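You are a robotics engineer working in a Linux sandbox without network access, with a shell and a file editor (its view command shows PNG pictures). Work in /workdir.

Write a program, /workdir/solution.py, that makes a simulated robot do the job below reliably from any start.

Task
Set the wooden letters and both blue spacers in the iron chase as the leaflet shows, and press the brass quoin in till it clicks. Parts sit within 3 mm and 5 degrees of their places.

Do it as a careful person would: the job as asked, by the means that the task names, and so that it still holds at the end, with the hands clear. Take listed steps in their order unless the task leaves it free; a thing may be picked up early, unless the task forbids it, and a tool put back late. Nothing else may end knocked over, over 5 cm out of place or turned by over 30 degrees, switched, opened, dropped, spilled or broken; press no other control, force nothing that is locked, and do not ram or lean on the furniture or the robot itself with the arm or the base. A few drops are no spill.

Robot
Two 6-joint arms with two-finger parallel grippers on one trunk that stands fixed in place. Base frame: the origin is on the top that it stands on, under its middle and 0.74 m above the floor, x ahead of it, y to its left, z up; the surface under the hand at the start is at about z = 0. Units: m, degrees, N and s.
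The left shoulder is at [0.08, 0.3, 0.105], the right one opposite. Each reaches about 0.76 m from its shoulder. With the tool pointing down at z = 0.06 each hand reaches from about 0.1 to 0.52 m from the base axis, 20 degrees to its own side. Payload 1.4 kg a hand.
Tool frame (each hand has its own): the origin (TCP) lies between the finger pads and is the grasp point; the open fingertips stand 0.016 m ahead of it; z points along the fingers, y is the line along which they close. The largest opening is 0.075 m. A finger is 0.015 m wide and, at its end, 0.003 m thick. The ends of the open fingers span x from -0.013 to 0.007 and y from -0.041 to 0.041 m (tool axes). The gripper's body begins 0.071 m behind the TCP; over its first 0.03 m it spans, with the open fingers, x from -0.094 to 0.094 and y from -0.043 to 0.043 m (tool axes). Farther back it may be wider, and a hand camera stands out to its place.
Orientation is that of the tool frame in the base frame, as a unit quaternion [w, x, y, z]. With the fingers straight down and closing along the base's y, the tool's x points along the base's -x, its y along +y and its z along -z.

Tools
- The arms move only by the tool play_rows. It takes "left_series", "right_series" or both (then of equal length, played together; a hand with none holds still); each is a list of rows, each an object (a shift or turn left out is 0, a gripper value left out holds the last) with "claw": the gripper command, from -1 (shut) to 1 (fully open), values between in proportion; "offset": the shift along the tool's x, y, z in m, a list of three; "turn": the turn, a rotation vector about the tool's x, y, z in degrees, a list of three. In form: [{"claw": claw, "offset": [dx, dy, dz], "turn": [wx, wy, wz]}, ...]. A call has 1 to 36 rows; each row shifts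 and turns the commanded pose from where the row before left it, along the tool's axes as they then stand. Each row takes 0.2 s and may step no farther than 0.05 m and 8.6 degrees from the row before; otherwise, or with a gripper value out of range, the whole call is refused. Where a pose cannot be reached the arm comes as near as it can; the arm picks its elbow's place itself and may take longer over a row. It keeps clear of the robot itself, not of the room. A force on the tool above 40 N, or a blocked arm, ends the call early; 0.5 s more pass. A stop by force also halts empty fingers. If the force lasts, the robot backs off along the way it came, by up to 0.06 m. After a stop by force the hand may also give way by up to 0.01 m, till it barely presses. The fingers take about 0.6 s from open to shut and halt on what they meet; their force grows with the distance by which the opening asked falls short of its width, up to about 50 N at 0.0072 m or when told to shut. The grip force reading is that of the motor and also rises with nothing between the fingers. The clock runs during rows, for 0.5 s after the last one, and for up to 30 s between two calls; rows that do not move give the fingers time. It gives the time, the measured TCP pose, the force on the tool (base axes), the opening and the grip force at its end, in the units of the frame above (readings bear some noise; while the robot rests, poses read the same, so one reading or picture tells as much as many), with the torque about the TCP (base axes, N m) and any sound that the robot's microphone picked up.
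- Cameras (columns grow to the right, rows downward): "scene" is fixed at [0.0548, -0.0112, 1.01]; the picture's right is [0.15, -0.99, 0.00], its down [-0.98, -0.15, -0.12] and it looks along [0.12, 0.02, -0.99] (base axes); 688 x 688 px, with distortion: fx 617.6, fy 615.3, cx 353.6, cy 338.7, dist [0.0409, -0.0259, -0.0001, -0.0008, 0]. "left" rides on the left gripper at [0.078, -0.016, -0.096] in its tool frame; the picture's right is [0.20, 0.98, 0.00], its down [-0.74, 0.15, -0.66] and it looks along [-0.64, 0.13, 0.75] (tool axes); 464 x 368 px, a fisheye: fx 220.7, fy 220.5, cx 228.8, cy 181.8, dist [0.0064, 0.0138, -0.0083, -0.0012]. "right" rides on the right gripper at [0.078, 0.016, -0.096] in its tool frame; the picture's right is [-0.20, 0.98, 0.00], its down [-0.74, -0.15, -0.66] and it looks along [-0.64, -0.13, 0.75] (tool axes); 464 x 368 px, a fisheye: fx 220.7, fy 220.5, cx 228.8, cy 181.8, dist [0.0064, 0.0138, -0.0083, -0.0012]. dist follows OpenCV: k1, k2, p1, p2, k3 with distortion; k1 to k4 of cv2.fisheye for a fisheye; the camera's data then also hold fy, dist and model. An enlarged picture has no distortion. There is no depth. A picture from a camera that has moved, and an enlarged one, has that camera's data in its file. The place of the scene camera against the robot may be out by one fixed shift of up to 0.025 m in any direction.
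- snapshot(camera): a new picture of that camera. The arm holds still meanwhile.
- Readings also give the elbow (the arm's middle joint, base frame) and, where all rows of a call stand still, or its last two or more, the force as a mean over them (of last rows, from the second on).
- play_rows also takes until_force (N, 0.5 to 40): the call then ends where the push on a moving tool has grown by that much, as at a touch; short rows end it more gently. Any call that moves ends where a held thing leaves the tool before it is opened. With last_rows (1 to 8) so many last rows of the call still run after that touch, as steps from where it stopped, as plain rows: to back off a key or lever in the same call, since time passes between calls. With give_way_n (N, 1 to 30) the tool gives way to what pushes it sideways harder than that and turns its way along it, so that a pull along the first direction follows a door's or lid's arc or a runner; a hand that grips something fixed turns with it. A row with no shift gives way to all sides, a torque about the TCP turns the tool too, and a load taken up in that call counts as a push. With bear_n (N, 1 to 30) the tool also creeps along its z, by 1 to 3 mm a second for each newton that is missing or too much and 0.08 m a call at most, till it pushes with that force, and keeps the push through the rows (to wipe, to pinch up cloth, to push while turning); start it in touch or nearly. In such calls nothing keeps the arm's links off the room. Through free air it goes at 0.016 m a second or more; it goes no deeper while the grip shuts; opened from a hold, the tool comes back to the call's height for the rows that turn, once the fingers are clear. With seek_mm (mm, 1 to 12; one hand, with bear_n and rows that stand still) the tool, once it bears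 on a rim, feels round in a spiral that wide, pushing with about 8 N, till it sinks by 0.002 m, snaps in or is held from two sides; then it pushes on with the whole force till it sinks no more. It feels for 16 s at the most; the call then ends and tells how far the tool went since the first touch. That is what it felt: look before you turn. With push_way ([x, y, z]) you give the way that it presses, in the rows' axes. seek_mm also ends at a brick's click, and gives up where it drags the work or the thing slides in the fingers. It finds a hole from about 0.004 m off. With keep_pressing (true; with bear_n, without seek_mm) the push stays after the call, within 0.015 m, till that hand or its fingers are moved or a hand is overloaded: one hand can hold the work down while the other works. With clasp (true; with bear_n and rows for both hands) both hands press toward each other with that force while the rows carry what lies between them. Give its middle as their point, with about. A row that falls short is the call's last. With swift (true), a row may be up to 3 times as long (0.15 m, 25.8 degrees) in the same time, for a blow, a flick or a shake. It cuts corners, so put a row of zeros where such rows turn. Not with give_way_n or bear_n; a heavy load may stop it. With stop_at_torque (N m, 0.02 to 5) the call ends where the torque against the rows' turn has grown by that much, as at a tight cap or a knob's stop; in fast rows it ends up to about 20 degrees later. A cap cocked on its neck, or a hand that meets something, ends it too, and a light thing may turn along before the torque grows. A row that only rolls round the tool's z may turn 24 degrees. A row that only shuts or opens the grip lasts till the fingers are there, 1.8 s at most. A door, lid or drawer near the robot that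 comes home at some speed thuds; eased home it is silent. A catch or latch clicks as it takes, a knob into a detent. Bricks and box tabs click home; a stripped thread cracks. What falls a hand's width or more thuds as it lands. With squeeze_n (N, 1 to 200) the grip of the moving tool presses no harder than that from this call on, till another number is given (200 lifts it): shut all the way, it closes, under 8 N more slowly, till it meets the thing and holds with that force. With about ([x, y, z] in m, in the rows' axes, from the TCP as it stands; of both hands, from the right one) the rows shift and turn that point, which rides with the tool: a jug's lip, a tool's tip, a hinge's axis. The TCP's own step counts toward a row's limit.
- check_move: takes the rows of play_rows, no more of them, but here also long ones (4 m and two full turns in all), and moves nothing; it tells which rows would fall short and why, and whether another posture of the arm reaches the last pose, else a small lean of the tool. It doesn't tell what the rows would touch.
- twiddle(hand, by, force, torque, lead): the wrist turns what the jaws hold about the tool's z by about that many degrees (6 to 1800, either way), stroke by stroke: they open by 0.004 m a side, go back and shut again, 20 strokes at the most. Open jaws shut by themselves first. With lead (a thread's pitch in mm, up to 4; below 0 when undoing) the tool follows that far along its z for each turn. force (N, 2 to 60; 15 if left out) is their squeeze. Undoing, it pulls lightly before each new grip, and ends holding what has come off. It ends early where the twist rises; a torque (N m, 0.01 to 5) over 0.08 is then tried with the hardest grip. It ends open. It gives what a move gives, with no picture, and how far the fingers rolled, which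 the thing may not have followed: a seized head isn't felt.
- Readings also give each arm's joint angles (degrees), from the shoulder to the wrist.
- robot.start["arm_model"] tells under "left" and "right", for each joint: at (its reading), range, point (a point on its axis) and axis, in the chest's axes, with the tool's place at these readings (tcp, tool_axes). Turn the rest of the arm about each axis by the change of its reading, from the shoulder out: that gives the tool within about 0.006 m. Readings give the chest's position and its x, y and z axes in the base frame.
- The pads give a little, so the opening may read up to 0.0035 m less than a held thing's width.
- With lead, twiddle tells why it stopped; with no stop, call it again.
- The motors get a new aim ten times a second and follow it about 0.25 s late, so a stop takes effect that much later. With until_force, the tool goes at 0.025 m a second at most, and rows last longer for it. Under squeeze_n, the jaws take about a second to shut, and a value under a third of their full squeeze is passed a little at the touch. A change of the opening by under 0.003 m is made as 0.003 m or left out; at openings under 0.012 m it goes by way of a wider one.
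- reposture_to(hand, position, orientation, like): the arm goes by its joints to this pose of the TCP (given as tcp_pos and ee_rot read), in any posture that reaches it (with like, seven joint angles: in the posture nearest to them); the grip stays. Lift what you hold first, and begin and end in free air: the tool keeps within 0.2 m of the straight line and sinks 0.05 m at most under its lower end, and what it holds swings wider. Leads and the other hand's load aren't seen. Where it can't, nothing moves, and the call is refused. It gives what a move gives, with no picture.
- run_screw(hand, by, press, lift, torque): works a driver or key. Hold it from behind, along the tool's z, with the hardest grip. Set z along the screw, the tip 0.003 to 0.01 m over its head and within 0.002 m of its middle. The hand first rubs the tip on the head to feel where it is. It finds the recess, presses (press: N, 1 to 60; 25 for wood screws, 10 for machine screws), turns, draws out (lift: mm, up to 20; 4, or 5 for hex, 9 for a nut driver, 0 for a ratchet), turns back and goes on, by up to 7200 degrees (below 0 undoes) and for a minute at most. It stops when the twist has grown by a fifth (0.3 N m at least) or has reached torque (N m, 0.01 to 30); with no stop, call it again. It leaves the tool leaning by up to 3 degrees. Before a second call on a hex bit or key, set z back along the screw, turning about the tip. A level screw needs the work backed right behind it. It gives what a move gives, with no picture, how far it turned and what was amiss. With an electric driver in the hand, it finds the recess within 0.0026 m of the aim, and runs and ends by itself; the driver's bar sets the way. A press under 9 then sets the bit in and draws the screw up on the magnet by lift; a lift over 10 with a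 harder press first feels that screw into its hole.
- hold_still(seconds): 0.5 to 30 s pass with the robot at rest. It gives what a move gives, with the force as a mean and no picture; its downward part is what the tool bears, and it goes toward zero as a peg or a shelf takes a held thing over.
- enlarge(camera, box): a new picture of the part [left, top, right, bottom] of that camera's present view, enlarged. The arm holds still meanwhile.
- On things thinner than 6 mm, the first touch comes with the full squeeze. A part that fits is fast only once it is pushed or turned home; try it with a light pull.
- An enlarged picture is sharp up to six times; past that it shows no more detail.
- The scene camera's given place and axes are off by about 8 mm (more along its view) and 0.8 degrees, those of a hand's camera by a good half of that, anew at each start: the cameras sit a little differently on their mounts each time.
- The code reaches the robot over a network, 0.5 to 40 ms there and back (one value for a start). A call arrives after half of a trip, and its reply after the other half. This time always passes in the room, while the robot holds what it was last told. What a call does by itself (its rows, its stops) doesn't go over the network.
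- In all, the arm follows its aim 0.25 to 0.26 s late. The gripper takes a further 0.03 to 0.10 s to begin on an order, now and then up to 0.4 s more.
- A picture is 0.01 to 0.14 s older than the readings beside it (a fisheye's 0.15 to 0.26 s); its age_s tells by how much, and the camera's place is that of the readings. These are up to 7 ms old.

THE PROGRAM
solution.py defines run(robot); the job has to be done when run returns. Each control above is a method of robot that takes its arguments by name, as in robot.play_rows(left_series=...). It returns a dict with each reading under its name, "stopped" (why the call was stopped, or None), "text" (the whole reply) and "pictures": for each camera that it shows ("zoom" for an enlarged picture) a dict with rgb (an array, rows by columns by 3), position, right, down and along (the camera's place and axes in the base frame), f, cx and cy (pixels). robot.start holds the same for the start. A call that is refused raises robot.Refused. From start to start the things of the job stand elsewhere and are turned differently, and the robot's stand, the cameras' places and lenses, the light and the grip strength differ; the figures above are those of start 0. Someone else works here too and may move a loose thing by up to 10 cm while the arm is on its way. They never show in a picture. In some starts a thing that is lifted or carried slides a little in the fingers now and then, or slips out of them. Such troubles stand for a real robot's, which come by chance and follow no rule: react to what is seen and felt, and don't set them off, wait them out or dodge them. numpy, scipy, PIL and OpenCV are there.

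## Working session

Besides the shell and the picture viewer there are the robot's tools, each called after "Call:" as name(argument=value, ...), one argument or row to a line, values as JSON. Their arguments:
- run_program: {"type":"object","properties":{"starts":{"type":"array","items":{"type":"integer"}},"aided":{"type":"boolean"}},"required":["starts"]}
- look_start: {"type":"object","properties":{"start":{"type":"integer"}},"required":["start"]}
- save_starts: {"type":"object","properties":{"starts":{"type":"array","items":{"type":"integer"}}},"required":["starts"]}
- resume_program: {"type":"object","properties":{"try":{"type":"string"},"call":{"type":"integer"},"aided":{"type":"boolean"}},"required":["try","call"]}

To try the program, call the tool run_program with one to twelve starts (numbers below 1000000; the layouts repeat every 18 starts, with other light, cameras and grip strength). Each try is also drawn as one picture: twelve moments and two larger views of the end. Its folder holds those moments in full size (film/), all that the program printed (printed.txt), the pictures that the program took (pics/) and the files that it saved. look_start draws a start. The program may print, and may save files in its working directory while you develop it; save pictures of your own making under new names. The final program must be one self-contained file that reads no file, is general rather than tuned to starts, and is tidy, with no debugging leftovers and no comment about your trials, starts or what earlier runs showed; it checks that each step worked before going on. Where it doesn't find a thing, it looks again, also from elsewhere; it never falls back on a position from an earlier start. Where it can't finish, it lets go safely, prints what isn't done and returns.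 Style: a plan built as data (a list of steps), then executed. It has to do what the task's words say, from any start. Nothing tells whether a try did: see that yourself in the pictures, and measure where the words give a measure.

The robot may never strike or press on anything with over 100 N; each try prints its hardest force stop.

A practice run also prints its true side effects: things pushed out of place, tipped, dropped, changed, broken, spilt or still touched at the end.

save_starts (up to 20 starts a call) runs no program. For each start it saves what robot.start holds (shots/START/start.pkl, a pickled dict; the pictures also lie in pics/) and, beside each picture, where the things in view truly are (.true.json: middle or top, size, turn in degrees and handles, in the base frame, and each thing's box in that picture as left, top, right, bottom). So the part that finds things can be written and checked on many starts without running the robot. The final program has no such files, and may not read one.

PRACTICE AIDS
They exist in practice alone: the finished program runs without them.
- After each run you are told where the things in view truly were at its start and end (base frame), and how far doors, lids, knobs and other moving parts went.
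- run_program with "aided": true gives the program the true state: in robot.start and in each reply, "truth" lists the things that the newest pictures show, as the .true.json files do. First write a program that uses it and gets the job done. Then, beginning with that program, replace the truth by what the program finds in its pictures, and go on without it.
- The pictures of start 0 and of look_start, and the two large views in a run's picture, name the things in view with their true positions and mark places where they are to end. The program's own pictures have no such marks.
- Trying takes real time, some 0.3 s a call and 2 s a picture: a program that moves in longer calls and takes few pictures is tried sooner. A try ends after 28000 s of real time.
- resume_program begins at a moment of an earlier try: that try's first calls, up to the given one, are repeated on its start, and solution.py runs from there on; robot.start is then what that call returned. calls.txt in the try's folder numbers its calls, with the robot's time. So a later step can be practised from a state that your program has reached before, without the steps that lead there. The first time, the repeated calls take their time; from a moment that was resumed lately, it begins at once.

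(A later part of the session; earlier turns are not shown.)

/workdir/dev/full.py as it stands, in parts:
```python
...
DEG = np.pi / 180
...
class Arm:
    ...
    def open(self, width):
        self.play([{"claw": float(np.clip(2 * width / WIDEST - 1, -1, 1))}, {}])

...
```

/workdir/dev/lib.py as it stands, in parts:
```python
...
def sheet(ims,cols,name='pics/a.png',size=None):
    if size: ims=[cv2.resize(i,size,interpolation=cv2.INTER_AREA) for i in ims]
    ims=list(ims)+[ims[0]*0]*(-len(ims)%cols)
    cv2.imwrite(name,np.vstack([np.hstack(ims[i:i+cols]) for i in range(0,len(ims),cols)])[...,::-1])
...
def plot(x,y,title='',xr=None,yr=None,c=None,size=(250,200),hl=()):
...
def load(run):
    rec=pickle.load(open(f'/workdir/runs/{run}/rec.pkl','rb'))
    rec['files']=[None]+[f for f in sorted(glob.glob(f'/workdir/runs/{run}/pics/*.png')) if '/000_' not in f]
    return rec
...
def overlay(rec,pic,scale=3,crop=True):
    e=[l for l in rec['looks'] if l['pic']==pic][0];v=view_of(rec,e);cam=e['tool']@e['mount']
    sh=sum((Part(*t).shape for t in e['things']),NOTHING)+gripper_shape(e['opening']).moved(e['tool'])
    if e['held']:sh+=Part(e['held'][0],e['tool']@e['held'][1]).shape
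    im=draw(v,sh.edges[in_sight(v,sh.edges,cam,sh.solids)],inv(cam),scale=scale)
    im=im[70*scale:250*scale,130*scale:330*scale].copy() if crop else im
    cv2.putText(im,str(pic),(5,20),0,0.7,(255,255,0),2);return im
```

View /workdir/runs/020_start7/film.png

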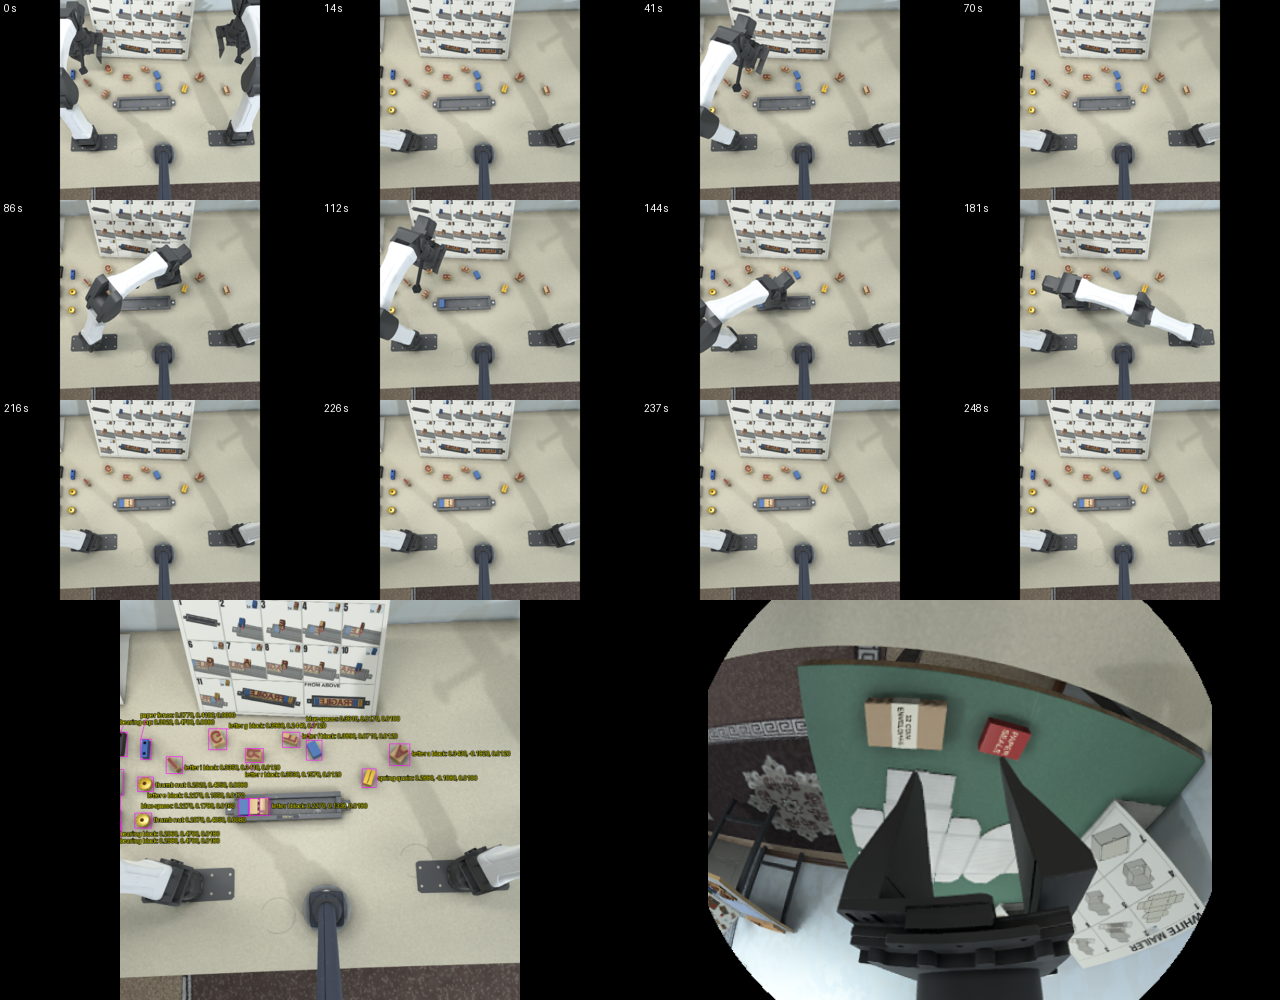

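```bash
cd /workdir && cat > dev/t23.py <<'E'
exec(open('dev/lib.py').read())
rec=load(sys.argv[1])
for g in rec['glides']:
    if int(sys.argv[2])<=g['n']<=int(sys.argv[3]): print(g['n'],g['side'][0],'q',g['q']/DEG,'aim-q',(g['aim']-g['q'])/DEG,'mot-q',(g['motors']-g['q'])/DEG)
E
python3 dev/t23.py 020_start7 120 157; python3 - <<'E'
import pickle
s=pickle.load(open('/workdir/shots/7/start.pkl','rb'));print(s['arm_model']['right']['range'])
E
```

```text
121 r q [20.  5. 92. 72. 90.  0.] aim-q [ 0.48  0.94 -1.06  0.58 -0.55 -0.65] mot-q [ 0.4  0.2 -0.6  0.5  0.   0. ]
122 r q [ 12.5  -17.97 131.2   61.57  90.08 -89.28] aim-q [-0.38 -0.7   0.74 -0.61 -0.08 -0.68] mot-q [-0.1   0.17 -0.2   0.13  0.02 -0.22]
124 r q [ 12.63 -16.24 136.61  54.37  90.81 -88.98] aim-q [-0.23  0.69  0.85 -0.7   0.39  0.7 ] mot-q [-0.23  0.44 -0.41  0.53 -0.41 -0.02]
126 r q [ 12.63 -14.76 139.44  50.16  90.8  -88.55] aim-q [-0.23  0.51  1.06 -0.93  0.64  0.75] mot-q [-0.13  0.16 -0.04 -0.26  0.    0.15]
129 r q [ 12.63 -17.92 130.8   61.88  90.72 -88.37] aim-q [-0.23 -0.82 -0.77  0.38  0.08  0.07] mot-q [-0.23  0.22 -0.1   0.02  0.08 -0.03]
131 r q [ 72.62  58.46  27.71  86.88  90.72 -15.65] aim-q [ 0.4   0.9  -0.73  0.39  0.08  0.71] mot-q [ 0.48  0.24 -1.21 -3.18 -0.42  0.35]
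133 r q [ 72.87  60.68  26.52  87.41  91.64 -15.37] aim-q [ 0.23  0.82 -0.02  0.78  0.68  0.07] mot-q [ 0.23 -0.98  2.28 -3.41 -0.14 -0.03]
135 r q [ 72.87  59.62  28.27  86.37  91.42 -15.76] aim-q [ 0.23  0.08 -0.47  0.97  0.08 -0.61] mot-q [ 0.13  0.58 -0.67 -2.57 -0.02 -0.34]
137 r q [ 72.87  60.12  27.27  87.1   91.42 -15.59] aim-q [ 0.13  0.08 -0.34  1.16 -0.02  0.57] mot-q [ 0.13  0.18  0.33 -3.1   0.08 -0.01]
139 r q [ 72.87  60.22  27.15  87.11  91.42 -15.67] aim-q [ 0.13  0.08 -0.69  1.16  0.08  0.07] mot-q [ 0.13 -0.42  1.35 -3.21  0.08 -0.03]
141 r q [ 72.87  59.88  31.31  84.18  91.42 -15.38] aim-q [ 0.13 -0.08  1.09  1.16  0.08  0.61] mot-q [-0.07 -1.08  0.99 -0.08  0.38 -0.22]
143 r q [ 72.87  58.88  33.32  82.56  90.59 -15.67] aim-q [-0.07 -0.08  0.65 -0.83 -0.59  0.07] mot-q [-0.07 -0.08  0.58 -0.66 -0.09  0.07]
145 r q [ 72.87  58.88  33.15  82.57  90.73 -15.67] aim-q [-0.07 -0.08 -1.86  1.16  0.79  0.07] mot-q [-0.07 -0.28 -1.95  1.13  0.07 -0.03]
147 r q [ 72.87  58.68  33.71  82.35  90.72 -15.84] aim-q [-0.07 -0.08  0.43 -0.53  0.08 -0.47] mot-q [-0.07  0.42 -2.41  1.05 -0.02  0.04]
149 r q [ 72.87  57.35  38.83  78.12  90.72 -15.73] aim-q [-0.07 -1.96  1.86 -0.85 -0.02 -0.07] mot-q [-0.07 -1.05  1.67 -0.42  0.18  0.03]
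151 r q [ 72.87  61.32  31.02  81.97  90.05 -15.42] aim-q [-0.07  1.37 -1.03  0.66 -0.58  0.9 ] mot-q [-0.17  0.68 -1.22  1.33  0.15  0.52]
153 r q [ 72.87  61.92  29.82  83.24  90.28 -14.97] aim-q [-0.17  0.08 -0.02  0.06 -0.08  0.07] mot-q [-0.17  0.28 -0.42  0.26  0.02 -0.03]
155 r q [ 72.87  59.1   25.72  86.83  90.28 -14.99] aim-q [-0.07 -1.98 -1.03  0.66 -0.08 -0.58] mot-q [-0.17 -0.4  -1.52 -3.43  0.12 -0.21]
156 r q [20.  5. 92. 72. 90.  0.] aim-q [-0.45 -1.16  1.86 -0.85 -0.58  0.9 ] mot-q [ 0.   0.3  0.9 -0.2  0.   0.5]
157 r q [-70.   5.  92.  72.  90.   0.] aim-q [-0.56 -1.35 -0.62  1.16 -0.62 -0.51] mot-q [-0.5 -0.3 -0.9  1.  -0.1 -0.9]
[[-148.0, 173.0], [-88.0, 118.0], [0.0, 0.0], [2.0, 175.0], [-88.0, 88.0], [2.0, 178.0], [-118.0, 118.0]]
```

```bash
cd /workdir && cat > dev/t24.py <<'E'
exec(open('dev/lib.py').read())
import os
G=[g for r in glob.glob('runs/0[12]*/rec.pkl') for g in pickle.load(open(r,'rb'))['glides']]
A=np.array([g['aim'] for g in G if g['aim'] is not None])/DEG;M=np.array([g['motors'] for g in G if g['aim'] is not None])/DEG
print(len(A));print(A.min(0),A.max(0));print(M.min(0),M.max(0))
sheet([plot(A[:,j],(A-M)[:,j],f'J{j+1} {A[:,j].min():.0f}..{A[:,j].max():.0f}',yr=(-5,5),size=(400,250),hl=(-1,1)) for j in range(6)],3)
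E
python3 dev/t24.py; grep -h "held" runs/019_*/dbg.txt runs/020_*/dbg.txt | grep -v "slid \[0. 0. 0. 0. 0. 0.\]" | cut -c1-200 | head -40; grep -h held runs/019_*/dbg.txt runs/020_*/dbg.txt | wc -l
```

```text
2320
[ -71.01  -30.08   14.86   43.57   63.58 -111.25] [ 93.32  66.53 148.55  88.77 102.86 112.72]
[ -72.3  -29.6   18.6   44.4   64.7 -110.3] [ 92.8  64.  147.7  87.9 102.4 112.1]
[ 59  83.0 p34]   held spacer 0.77 slid [-0.46  0.   -1.41  0.   -4.8  -0.  ] in chase [-222.33    5.42   44.09] [  2.82   3.82 -71.07] TRUE err [-2.71 -0.47  1.06] yaw 0.6 tilt 0
[102 141.0 p53]   held E 0.84 slid [ 0.56  0.   -1.54  0.    0.65  0.  ] in chase [-66.41  -1.03  31.24] [-0.49 -0.58 -0.29] TRUE err [-1.44 -1.1   0.64] yaw 0.4 tilt 0
[107 144.9 p56]   held E 0.86 slid [-0.01  0.   -0.03 -0.   -0.05 -0.  ] in chase [-70.82   0.37  16.98] [-0.42  0.21  0.06] TRUE err [-1.1  -0.83  0.38] yaw 0.8 tilt 0
[ 68  93.5 p42]   held spacer 0.98 slid [-0.25  0.    3.12  0.   -0.59  0.  ] in chase [-93.92  -2.03  37.05] [-0.22  0.51  0.09] TRUE err [-0.37 -0.38  0.05] yaw 0.3 tilt 2
[213 298.9 p103]   held G 0.83 slid [ 0.77  0.   -2.03  0.    0.52 -0.  ] in chase [-12.94   0.55  45.22] [ 0.22 -0.51  0.28] TRUE err [-0.53 -1.15  0.62] yaw 0.5 tilt 1
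[252 352.8 p120]   held A 0.68 slid [ 1.08  0.   -1.21 -0.   -0.4  -0.  ] in chase [14.58 -0.4  19.95] [-0.06  0.9  -0.05] TRUE err [-0.31 -0.96  1.35] yaw 0.2 tilt 1
[285 401.0 p134]   held R 0.83 slid [ 0.06  0.   -1.07  0.    0.04 -0.  ] in chase [40.25 -0.09 20.2 ] [-0.11  0.3   0.05] TRUE err [ 0.13 -0.51  0.6 ] yaw 0.3 tilt 0
[310 440.7 p144]   held F 0.88 slid [ 0.5   0.   -1.35  0.    0.39  0.  ] in chase [64.8   0.02 46.13] [-0.65 -1.08  0.1 ] TRUE err [ 0.44 -0.78  0.53] yaw 0.3 tilt 1
[347 493.8 p160]   held spacer 0.6 slid [ 0.72  0.   -0.62 -0.   -0.25  0.  ] in chase [80.37 -0.22 14.17] [ 0.14  1.02 -0.16] TRUE err [ 1.11 -0.75  0.17] yaw 0.1 tilt 1
[352 497.8 p163]   held spacer 0.56 slid [ 0.44  0.   -0.48 -0.   -0.09  0.  ] in chase [80.13 -0.27 14.85] [0.19 0.85 0.12] TRUE err [ 1.06 -0.48 -0.15] yaw 0.4 tilt 1
[ 61  83.2 p36]   held spacer 0.76 slid [-0.22  0.   -0.57 -0.   -4.62 -0.  ] in chase [-215.78   96.35   40.62] [  2.83   3.25 -67.45] TRUE err [-4.01  1.15  0.6 ] yaw 0.4 tilt 1
[236 340.0 p108]   held A 0.78 slid [ 2.59  0.   11.37  0.   -0.79 -0.  ] in chase [  -3.88 -103.4     0.9 ] [-0.7  -0.4  89.17] TRUE err [ 0.12 -2.35  0.29] yaw 1.0 tilt 0
[239 342.3 p110]   held A 0.78 slid [-0.02  0.    0.04 -0.    0.    0.  ] in chase [   0.87 -101.91    0.86] [-0.78 -0.56 89.17] TRUE err [-0.33 -2.04  0.26] yaw 1.0 tilt 0
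[291 419.2 p131]   held R 0.88 slid [ 1.21  0.   -2.59  0.    0.22 -0.  ] in chase [41.22  0.51 49.01] [-0.12 -0.49  0.1 ] TRUE err [-0.32 -0.95  1.41] yaw 1.0 tilt 0
[274 395.3 p124]   held R 0.88 slid [ 1.61  0.   -2.17 -0.    0.21  0.  ] in chase [40.33  0.6  49.72] [-0.32 -0.48  0.3 ] TRUE err [-0.21 -1.06  1.12] yaw 0.1 tilt 1
[347 492.8 p155]   held spacer 0.94 slid [-0.77  0.    0.48  0.   -3.81  0.  ] in chase [41.81 86.51 46.96] [ 1.49 -3.44 56.54] TRUE err [ 0.15  1.02 -0.06] yaw 0.4 tilt 0
[149 205.5 p77]   held L 0.84 slid [ 0.28  0.   -1.02 -0.   -0.03 -0.  ] in chase [-53.96  -0.06   6.52] [ 0.23 -0.09 -0.26] TRUE err [-0.1   0.15 -0.08] yaw -0.2 tilt 0
[375 511.1 p185]   held F 0.68 slid [ 0.73  0.   -1.15 -0.    0.3   0.  ] in chase [63.14 -1.31 47.69] [ 0.2  -0.25  0.05] TRUE err [-0.24  0.08  1.09] yaw 0.1 tilt 0
[ 66  87.4 p41]   held spacer 0.84 slid [-1.04  0.    0.8   0.   -4.98  0.  ] in chase [ 10.65 112.64  46.38] [  3.58   3.84 -70.65] TRUE err [ 0.31  0.21 -0.65] yaw 0.3 tilt 0
[416 554.7 p206]   held F 0.78 slid [ 0.26  0.   -0.81 -0.   -0.26  0.  ] in chase [62.08 -0.5  20.53] [ 0.01 -0.76 -0.06] TRUE err [1.01 0.11 0.93] yaw -0.1 tilt 0
[421 558.0 p209]   held F 0.79 slid [ 0.09  0.   -0.03  0.    0.2  -0.  ] in chase [63.41  0.55 18.74] [ 0.22 -0.9  -0.15] TRUE err [ 1.02 -0.2   1.14] yaw -0.1 tilt 1
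[437 605.1 p206]   held spacer 0.95 slid [-1.19  0.    0.94  0.   -2.07 -0.  ] in chase [167.11  50.48  43.43] [  1.33   1.94 -88.7 ] TRUE err [ 0.63 -0.01 -0.58] yaw -0.6 tilt 1
770
```

View /workdir/pics/a.png

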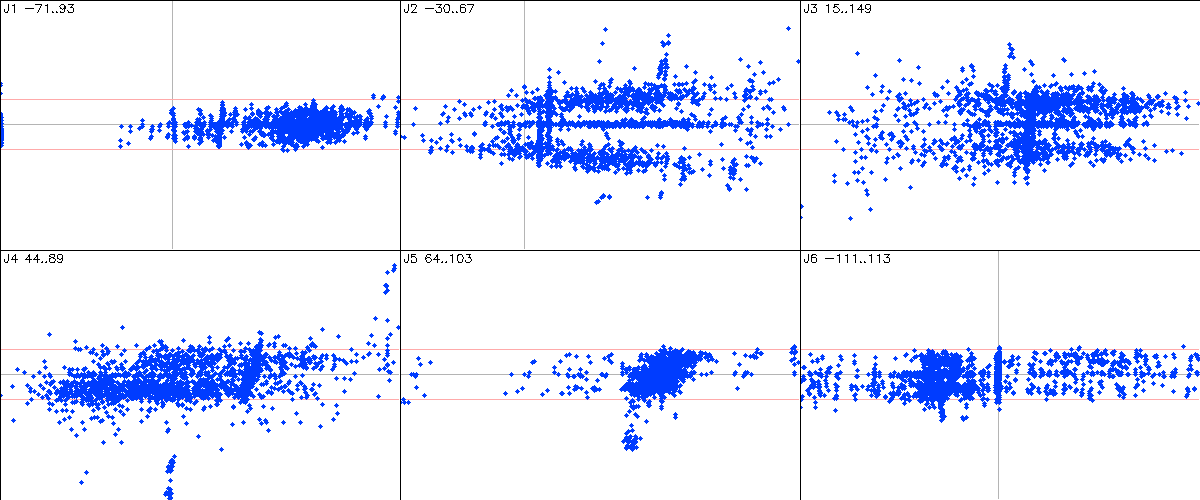

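```bash
cd /workdir && grep -l "11.37" runs/020_*/dbg.txt runs/019_*/dbg.txt; grep -l " 3.12 " runs/020_*/dbg.txt runs/019_*/dbg.txt; f=$(grep -l "11.37" runs/020_*/dbg.txt); awk -F'[][ ]+' '$2>=222 && $2<=246' $f | grep -v locate| cut -c1-200; python3 - <<'E'
import pickle,numpy as np,glob
np.set_printoptions(precision=1,suppress=True,linewidth=200)
for r in sorted(glob.glob('/workdir/runs/0[12][09]*/rec.pkl')):
    L=pickle.load(open(r,'rb'))['looks']
    for side in 'left','right':
        l=[x for x in L if x['side']==side]
        if l:print(r[14:25],side[0],np.degrees(l[-1]['errors0'][9:15]),np.degrees(np.sqrt(np.diag(l[-1]['cov0'])[9:15])),l[-1]['errors0'][:3]*1000,np.degrees(l[-1]['errors0'][3:6]),l[-1]['errors0'][6:9]*1000)
E
```

```text
runs/019_start2/dbg.txt
runs/020_start8/dbg.txt
runs/019_start1/dbg.txt
019_start0/ l [-0.2  0.6 -0.  -0.   0.4 -1.9] [0.3 0.1 0.1 0.2 0.1 0.1] [ 6.8 14.3 -1.1] [ 0.4 -0.8  0.6] [ 0.2 -0.2 -0.2]
019_start0/ r [ 0.   0.6  0.   1.5 -2.2 -1.8] [0.3 0.2 0.1 0.2 0.1 0.1] [15.5 10.6 -4. ] [-0.4 -1.   0.4] [-0.7  0.3  0.3]
019_start1/ l [ 0.   0.5  0.1  1.8  1.1 -1.8] [0.3 0.3 0.2 0.2 0.2 0.1] [ 4.5  2.2 -1.4] [ 0.5 -0.4 -0.1] [-0.3  0.6 -0.7]
019_start1/ r [ 0.1  0.3  0.2 -1.   0.1  1. ] [0.3 0.1 0.1 0.2 0.1 0.1] [-5.7 -0.1 -0. ] [-0.2 -0.5  0.2] [-0.6  0.7 -0.7]
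019_start2/ l [-0.1  0.2 -0.2 -4.8  1.3 -4.1] [0.3 0.2 0.2 0.2 0.1 0.1] [-9.6 -3.2  0.9] [ 0.2 -0.5  0.5] [-0.7 -0.  -0.4]
019_start2/ r [ 0.3  0.5 -0.2  2.7  1.9 -2.1] [0.3 0.2 0.2 0.2 0.1 0.1] [19.5  2.7  0.8] [ 0.1 -0.2  1.2] [-1.3  0.5 -0.5]
019_start4/ l [ 0.1  0.5 -0.2  0.2  2.6  1.5] [0.3 0.2 0.2 0.2 0.1 0.1] [-4.  11.3 -1.4] [ 0.1 -0.6 -0.3] [-0.6 -0.3 -1.3]
019_start4/ r [-0.   0.2 -0.1  0.1 -0.6 -1.7] [0.3 0.3 0.3 0.3 0.3 0.2] [-1.9 11.6 -1.7] [-0.3 -0.5 -0.1] [-0.6 -0.2  0.2]
020_start2/ l [-0.1  0.3 -0.3 -4.6  1.3 -4.1] [0.3 0.2 0.2 0.2 0.1 0.1] [-9.2 -3.5  0.7] [ 0.1 -0.6  0.5] [-0.7  0.1 -0.4]
020_start2/ r [ 0.3  0.4 -0.3  2.8  2.  -2. ] [0.3 0.2 0.1 0.2 0.1 0.1] [19.   2.8  0.6] [ 0.  -0.   1.2] [-0.7  0.5 -0.2]
020_start4/ l [ 0.1  0.3 -0.1  0.1  2.6  1.3] [0.3 0.2 0.2 0.2 0.1 0.1] [-4.  10.6 -2.5] [ 0.2 -0.5 -0.2] [-0.5 -0.4 -2.4]
020_start4/ r [ 0.   0.2  0.2 -0.1 -0.6 -1.5] [0.3 0.1 0.1 0.2 0.1 0.1] [-0.9 11.2 -1.4] [-0.3 -0.7  0. ] [-0.5  0.3  0.1]
020_start5/ l [-0.2  0.5  0.4  2.8 -0.  -0.8] [0.3 0.1 0.1 0.1 0.1 0.1] [30.7 -2.7 -1.3] [ 0.  -0.9  0.2] [-0.4  0.5  0.1]
020_start5/ r [0.  0.6 0.1 2.1 0.3 0.6] [0.3 0.3 0.2 0.2 0.2 0.1] [26.4 -5.1 -2.7] [-0.3 -0.8  0.5] [-0.6  0.3 -0.9]
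020_start6/ l [ 0.   1.1  0.2 -0.9 -0.6 -0.6] [0.3 0.2 0.1 0.2 0.1 0.1] [-9.2 14.6 -1.1] [-0.1 -1.3  0.2] [-1.  -0.4 -1.9]
020_start6/ r [-0.   0.1  0.4  0.9 -1.2  1.9] [0.3 0.2 0.2 0.2 0.1 0.1] [-3.5  7.8 -2. ] [-0.5 -0.5 -0.1] [-1.1  0.7  0.1]
020_start7/ l [ 0.   0.2  0.1 -0.2 -0.5 -2. ] [0.3 0.2 0.2 0.2 0.2 0.2] [ -0.3 -10.3   0.1] [ 0.2 -0.4 -0. ] [-1.3  0.4  0.1]
020_start7/ r [-0.1  0.7  0.3  4.3 -1.  -1.7] [0.3 0.2 0.3 0.3 0.2 0.2] [ 19.1 -14.1  -0.2] [-0.1 -0.3 -0.1] [-0.7  0.3  0.3]
020_start8/ l [-0.1  0.5  1.  -0.1 -0.8 -2.9] [0.3 0.1 0.1 0.1 0.1 0.1] [ 2.2  0.  -1.2] [ 0.4 -1.   0.5] [-0.7 -0.1 -0.6]
020_start8/ r [-0.   0.2  0.6  2.9 -0.9 -1. ] [0.3 0.2 0.2 0.2 0.1 0.1] [10.7 -1.8 -3.9] [-0.5 -0.7  0.1] [-0.6  0.6 -0.4]
```

```bash
cd /workdir && awk -F'[][ ]+' '$2>=217 && $2<=246' runs/019_start2/dbg.txt | grep -v locate| cut -c1-200; echo; awk -F'[][ ]+' '$2>=60 && $2<=72' runs/019_start1/dbg.txt | grep -v locate| cut -c1-200
```

```text
[217 312.8 p100] SURVEY loose [('R', 0.89), ('quoin', 0.99), ('spacer', 0.87), ('A', 0.84), ('F', 0.92)]
[217 312.8 p100]   row [('spacer', 0.58, -0.3, -0.2), ('E', 0.73, 0.0, 0.1), ('L', 0.64, -0.1, -0.2), ('I', 0.72, -0.3, 0.0), ('G', 0.87, 0.5, 0.2)]
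[217 312.8 p100] PLAN 5 A stopover left cost 0.0 0.0 w 29 from [185.92 -16.9    0.  ] 55 to [186. -16.   0.] 0 t 1.3
[218 315.5 p100]   open 41.4 40.9 0.1
[220 322.9 p100]   go l [183.47 -15.17  73.  ] miss [ 0.61 -2.4   1.7  -0.92 -0.54 -0.05] F [-1.5, 4.0, -0.9]
[221 322.9 p101]   see A [ 0.04 -0.07  0.    0.    0.    0.19]
[222 325.3 p101]   go l [183.5  -15.24  43.5 ] miss [ 0.5  -0.87  2.45 -0.34 -0.55 -0.02] F [0.4, 0.5, 1.6]
[223 325.3 p102]   see A [0.06 0.04 0.   0.   0.   0.01]
[224 327.5 p102]   go l [183.56 -15.2   27.5 ] miss [ 0.33 -1.21  2.12 -0.24 -0.49 -0.05] F [-0.3, -1.0, 1.5]
[225 327.5 p103]   see A [-0.01 -0.02  0.    0.    0.   -0.17]
[226 329.1 p103]   go l [183.56 -15.22  27.5 ] miss [-0.59  0.06 -1.51  0.42 -0.11 -0.09] F [-0.6, 1.1, 0.4]
[227 329.1 p104]   see A [-0.02 -0.05  0.    0.    0.    0.12]
[228 330.3 p104]   open 0 28.1 53.2
[229 332.6 p104]   go l [183.09 -15.1   73.  ] miss [-1.76  3.23 -5.48  0.74  0.44 -0.22] F [0.1, 0.1, -1.6]
[230 332.6 p105]   held A 1.0 slid [0. 0. 0. 0. 0. 0.] in chase [  -3.15 -104.57   41.62] [ -0.48   1.02 -36.45] TRUE err [-1.05 -1.45  0.01] yaw 0.4 tilt 1
[231 334.2 p105]   go l [181.49 -11.9   73.  ] miss [ 0.35 -0.39 -4.6  -0.19 -0.08 -0.19] F [1.7, -1.4, -0.5]
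[232 337.4 p105]   go l [186.   -12.54  73.  ] miss [-0.16  2.59 -0.13 -0.55 -0.4   0.11] F [0.7, -0.4, -0.7]
[233 337.4 p106]   held A 1.0 slid [0. 0. 0. 0. 0. 0.] in chase [  -2.55 -102.8    46.55] [-0.18 -0.76 89.22] TRUE err [-0.36 -2.69 -0.05] yaw 1.1 tilt 0
[234 340.0 p106]   go l [186.   -12.54  31.83] miss [-0.01  0.93  6.57  0.1   0.17  0.1 ] F [1.0, -0.1, 7.4]
[236 340.0 p108]   held A 0.78 slid [ 2.59  0.   11.37  0.   -0.79 -0.  ] in chase [  -3.88 -103.4     0.9 ] [-0.7  -0.4  89.17] TRUE err [ 0.12 -2.35  0.29] yaw 1.0 tilt 0
[237 342.3 p108]   go l [186.   -15.66  36.2 ] miss [ 0.55 -1.16  1.9  -0.9   0.21 -0.  ] F [-1.1, 4.0, -0.2]
[239 342.3 p110]   held A 0.78 slid [-0.02  0.    0.04 -0.    0.    0.  ] in chase [   0.87 -101.91    0.86] [-0.78 -0.56 89.17] TRUE err [-0.33 -2.04  0.26] yaw 1.0 tilt 0
[240 343.9 p110]   go l [187.05 -16.49  38.08] miss [-0.    0.01  0.04 -0.    0.01  0.01] F [-0.8, 0.3, 0.6]
[241 345.1 p110]   open 41.4 41.8 0.0
[242 347.2 p110]   go l [187.04 -16.46  73.  ] miss [-0.6   0.91  1.39  0.05  0.03 -0.14] F [0.1, -0.3, -1.6]

[ 60  82.8 p38]   see spacer [ 0.14 -0.1   0.    0.    0.   -0.27]
[ 61  85.0 p38]   go r [ 390.55 -267.92   27.5 ] miss [ 0.62  0.46  1.87 -0.2   0.67  0.58] F [-1.8, -0.2, 0.2]
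[ 62  85.0 p39]   see spacer [ 0.02 -0.01  0.    0.    0.    0.14]
[ 63  86.3 p39]   open 0 35.0 53.8
[ 64  88.6 p39]   go r [ 391.4  -267.52   73.  ] miss [-0.63 -0.1  -2.23 -0.04  0.65  0.  ] F [-0.5, -0.7, -1.8]
[ 65  88.6 p40]   held spacer 1.0 slid [0. 0. 0. 0. 0. 0.] in chase [202.33 118.79  41.89] [-0.87  0.03 61.25] TRUE err [0.78 0.04 2.89] yaw -0.5 tilt 2
[ 66  93.5 p40]   go r [273.23  23.28  73.  ] miss [-2.1   0.41 -1.52  0.09  0.19  0.  ] F [-2.0, -4.5, -1.2]
[ 68  93.5 p42]   held spacer 0.98 slid [-0.25  0.    3.12  0.   -0.59  0.  ] in chase [-93.92  -2.03  37.05] [-0.22  0.51  0.09] TRUE err [-0.37 -0.38  0.05] yaw 0.3 tilt 2
[ 69  95.8 p42]   go r [273.23  23.39  64.6 ] miss [-0.73 -0.54 -0.89 -0.48  0.31  0.59] F [-1.0, -1.5, 0.3]
[ 70  95.8 p43]   held spacer 0.98 slid [0. 0. 0. 0. 0. 0.] in chase [-92.46  -0.79  31.78] [-0.26 -0.45  0.61] TRUE err [-1.11  0.34 -0.22] yaw -0.2 tilt 2
[ 71  98.1 p43]   go r [273.23  23.39  50.6 ] miss [-0.84 -0.38  0.81 -0.26  0.14  0.24] F [0.2, 0.5, 1.1]
[ 72  98.1 p44]   held spacer 0.98 slid [0. 0. 0. 0. 0. 0.] in chase [-92.79  -0.79  19.43] [-0.07 -0.21  0.2 ] TRUE err [-1.15 -0.38 -0.57] yaw 0.4 tilt 2
```

```bash
cd /workdir && awk -F'[][ ]+' '$2>=300 && $2<=334' runs/020_start6/dbg.txt | cut -c1-200; cat > dev/t25.py <<'E'
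exec(open('dev/lib.py').read())
rec=load(sys.argv[1]);sheet([overlay(rec,int(p),2,False) for p in sys.argv[2:]],2)
E
python3 dev/t25.py 020_start6 145 146
```

```text
[300 404.8 p144] SURVEY loose [('F', 0.76), ('spacer', 0.76), ('quoin', 0.7), ('R', 0.86)]
[300 404.8 p144]   row [('spacer', 0.93, 0.1, 0.2), ('E', 0.85, 0.3, 0.1), ('L', 0.73, 0.3, 0.3), ('I', 0.73, 0.2, 0.4), ('G', 0.82, 0.3, 0.4), ('A', 0.75, 0.2, 0.0)]
[300 404.8 p144] PLAN 6 R stopover left cost 4.18 2.25 w 25 from [ 141.18 -180.72    0.  ] 120 to [ 170. -104.    0.] -150 t 2.3
[301 408.4 p144]   open 37.2 37.1 0.1
[303 417.6 p144]   go l [ 146.17 -177.79   73.  ] miss [ 1.28 -0.86  0.39 -0.2  -0.43  0.08] F [-0.3, 3.0, -0.7]
[304 417.6 p145]   locate l 0.6 [ 1.19 -0.14 -2.84  0.23 -0.07  0.04]
[304 417.6 p145]   see R [-0.23  0.13  0.    0.    0.   -0.55]
[305 420.0 p145]   go l [ 145.98 -177.7    44.96] miss [-0.38 -0.6  -0.85  0.15  0.63  0.08] F [1.1, -6.6, 1.4]
[306 420.0 p146]   locate l 0.49 [-0.41 -0.33 -0.64 -0.01 -0.06 -0.13]
[306 420.0 p146] TROUBLE the R is not where it was
[307 422.4 p146]   go l [ 145.19 -178.63   73.  ] miss [ 0.01  0.26  1.63 -0.11 -0.24  0.05] F [-2.1, 5.7, -1.5]
[324 431.6 p161] SURVEY loose [('F', 0.76), ('spacer', 0.76), ('quoin', 0.7), ('R', 0.84)]
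[324 431.6 p161]   row [('spacer', 0.94, 0.1, 0.2), ('E', 0.87, 0.3, 0.1), ('L', 0.73, 0.3, 0.3), ('I', 0.73, 0.1, 0.4), ('G', 0.82, 0.3, 0.4), ('A', 0.76, 0.2, 0.0)]
[324 431.6 p161] PLAN 6 R stopover left cost 4.35 0.56 w 36 from [ 141.17 -180.73    0.  ] 120 to [ 170. -104.    0.] 150 t 2.2
[325 437.6 p161]   open 48.0 48.0 0.0
[327 446.2 p161]   go l [ 138.89 -176.85   73.  ] miss [-2.15  1.45 -0.58 -0.43 -0.05 -0.54] F [-0.3, 3.0, -0.8]
[328 446.2 p162]   locate l 0.81 [ 0.61  1.18 -0.57  0.31 -0.1  -0.06]
[328 446.2 p162]   see R [-0.11 -0.1   0.    0.    0.   -0.04]
[329 449.0 p162]   go l [ 138.79 -176.95   44.61] miss [-0.83  0.44 -4.91  0.38  0.07 -0.14] F [1.1, -6.6, 0.9]
[330 449.0 p163]   locate l 0.81 [-0.28 -0.21 -0.08 -0.03 -0.09 -0.12]
[330 449.0 p163]   see R [ 0.03 -0.07  0.    0.    0.   -0.27]
[331 451.2 p163]   go l [ 138.84 -177.01   28.61] miss [ 0.39 -0.97  3.64  0.31 -0.41  0.11] F [-0.7, -2.1, 0.5]
[332 451.2 p164]   locate l 0.82 [-0.34  0.24  0.01  0.04 -0.   -0.05]
[332 451.2 p164]   see R [ 0.03 -0.06  0.    0.    0.    0.17]
[333 452.8 p164]   go l [ 138.86 -177.07   28.61] miss [-0.45  2.63 -3.83  1.32 -0.21 -0.08] F [0.1, 2.1, 0.1]
[334 452.8 p165]   locate l 0.77 [-0.1  -0.29 -0.16 -0.06 -0.04 -0.03]
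[334 452.8 p165]   see R [ 0.01 -0.02  0.    0.    0.   -0.3 ]
```

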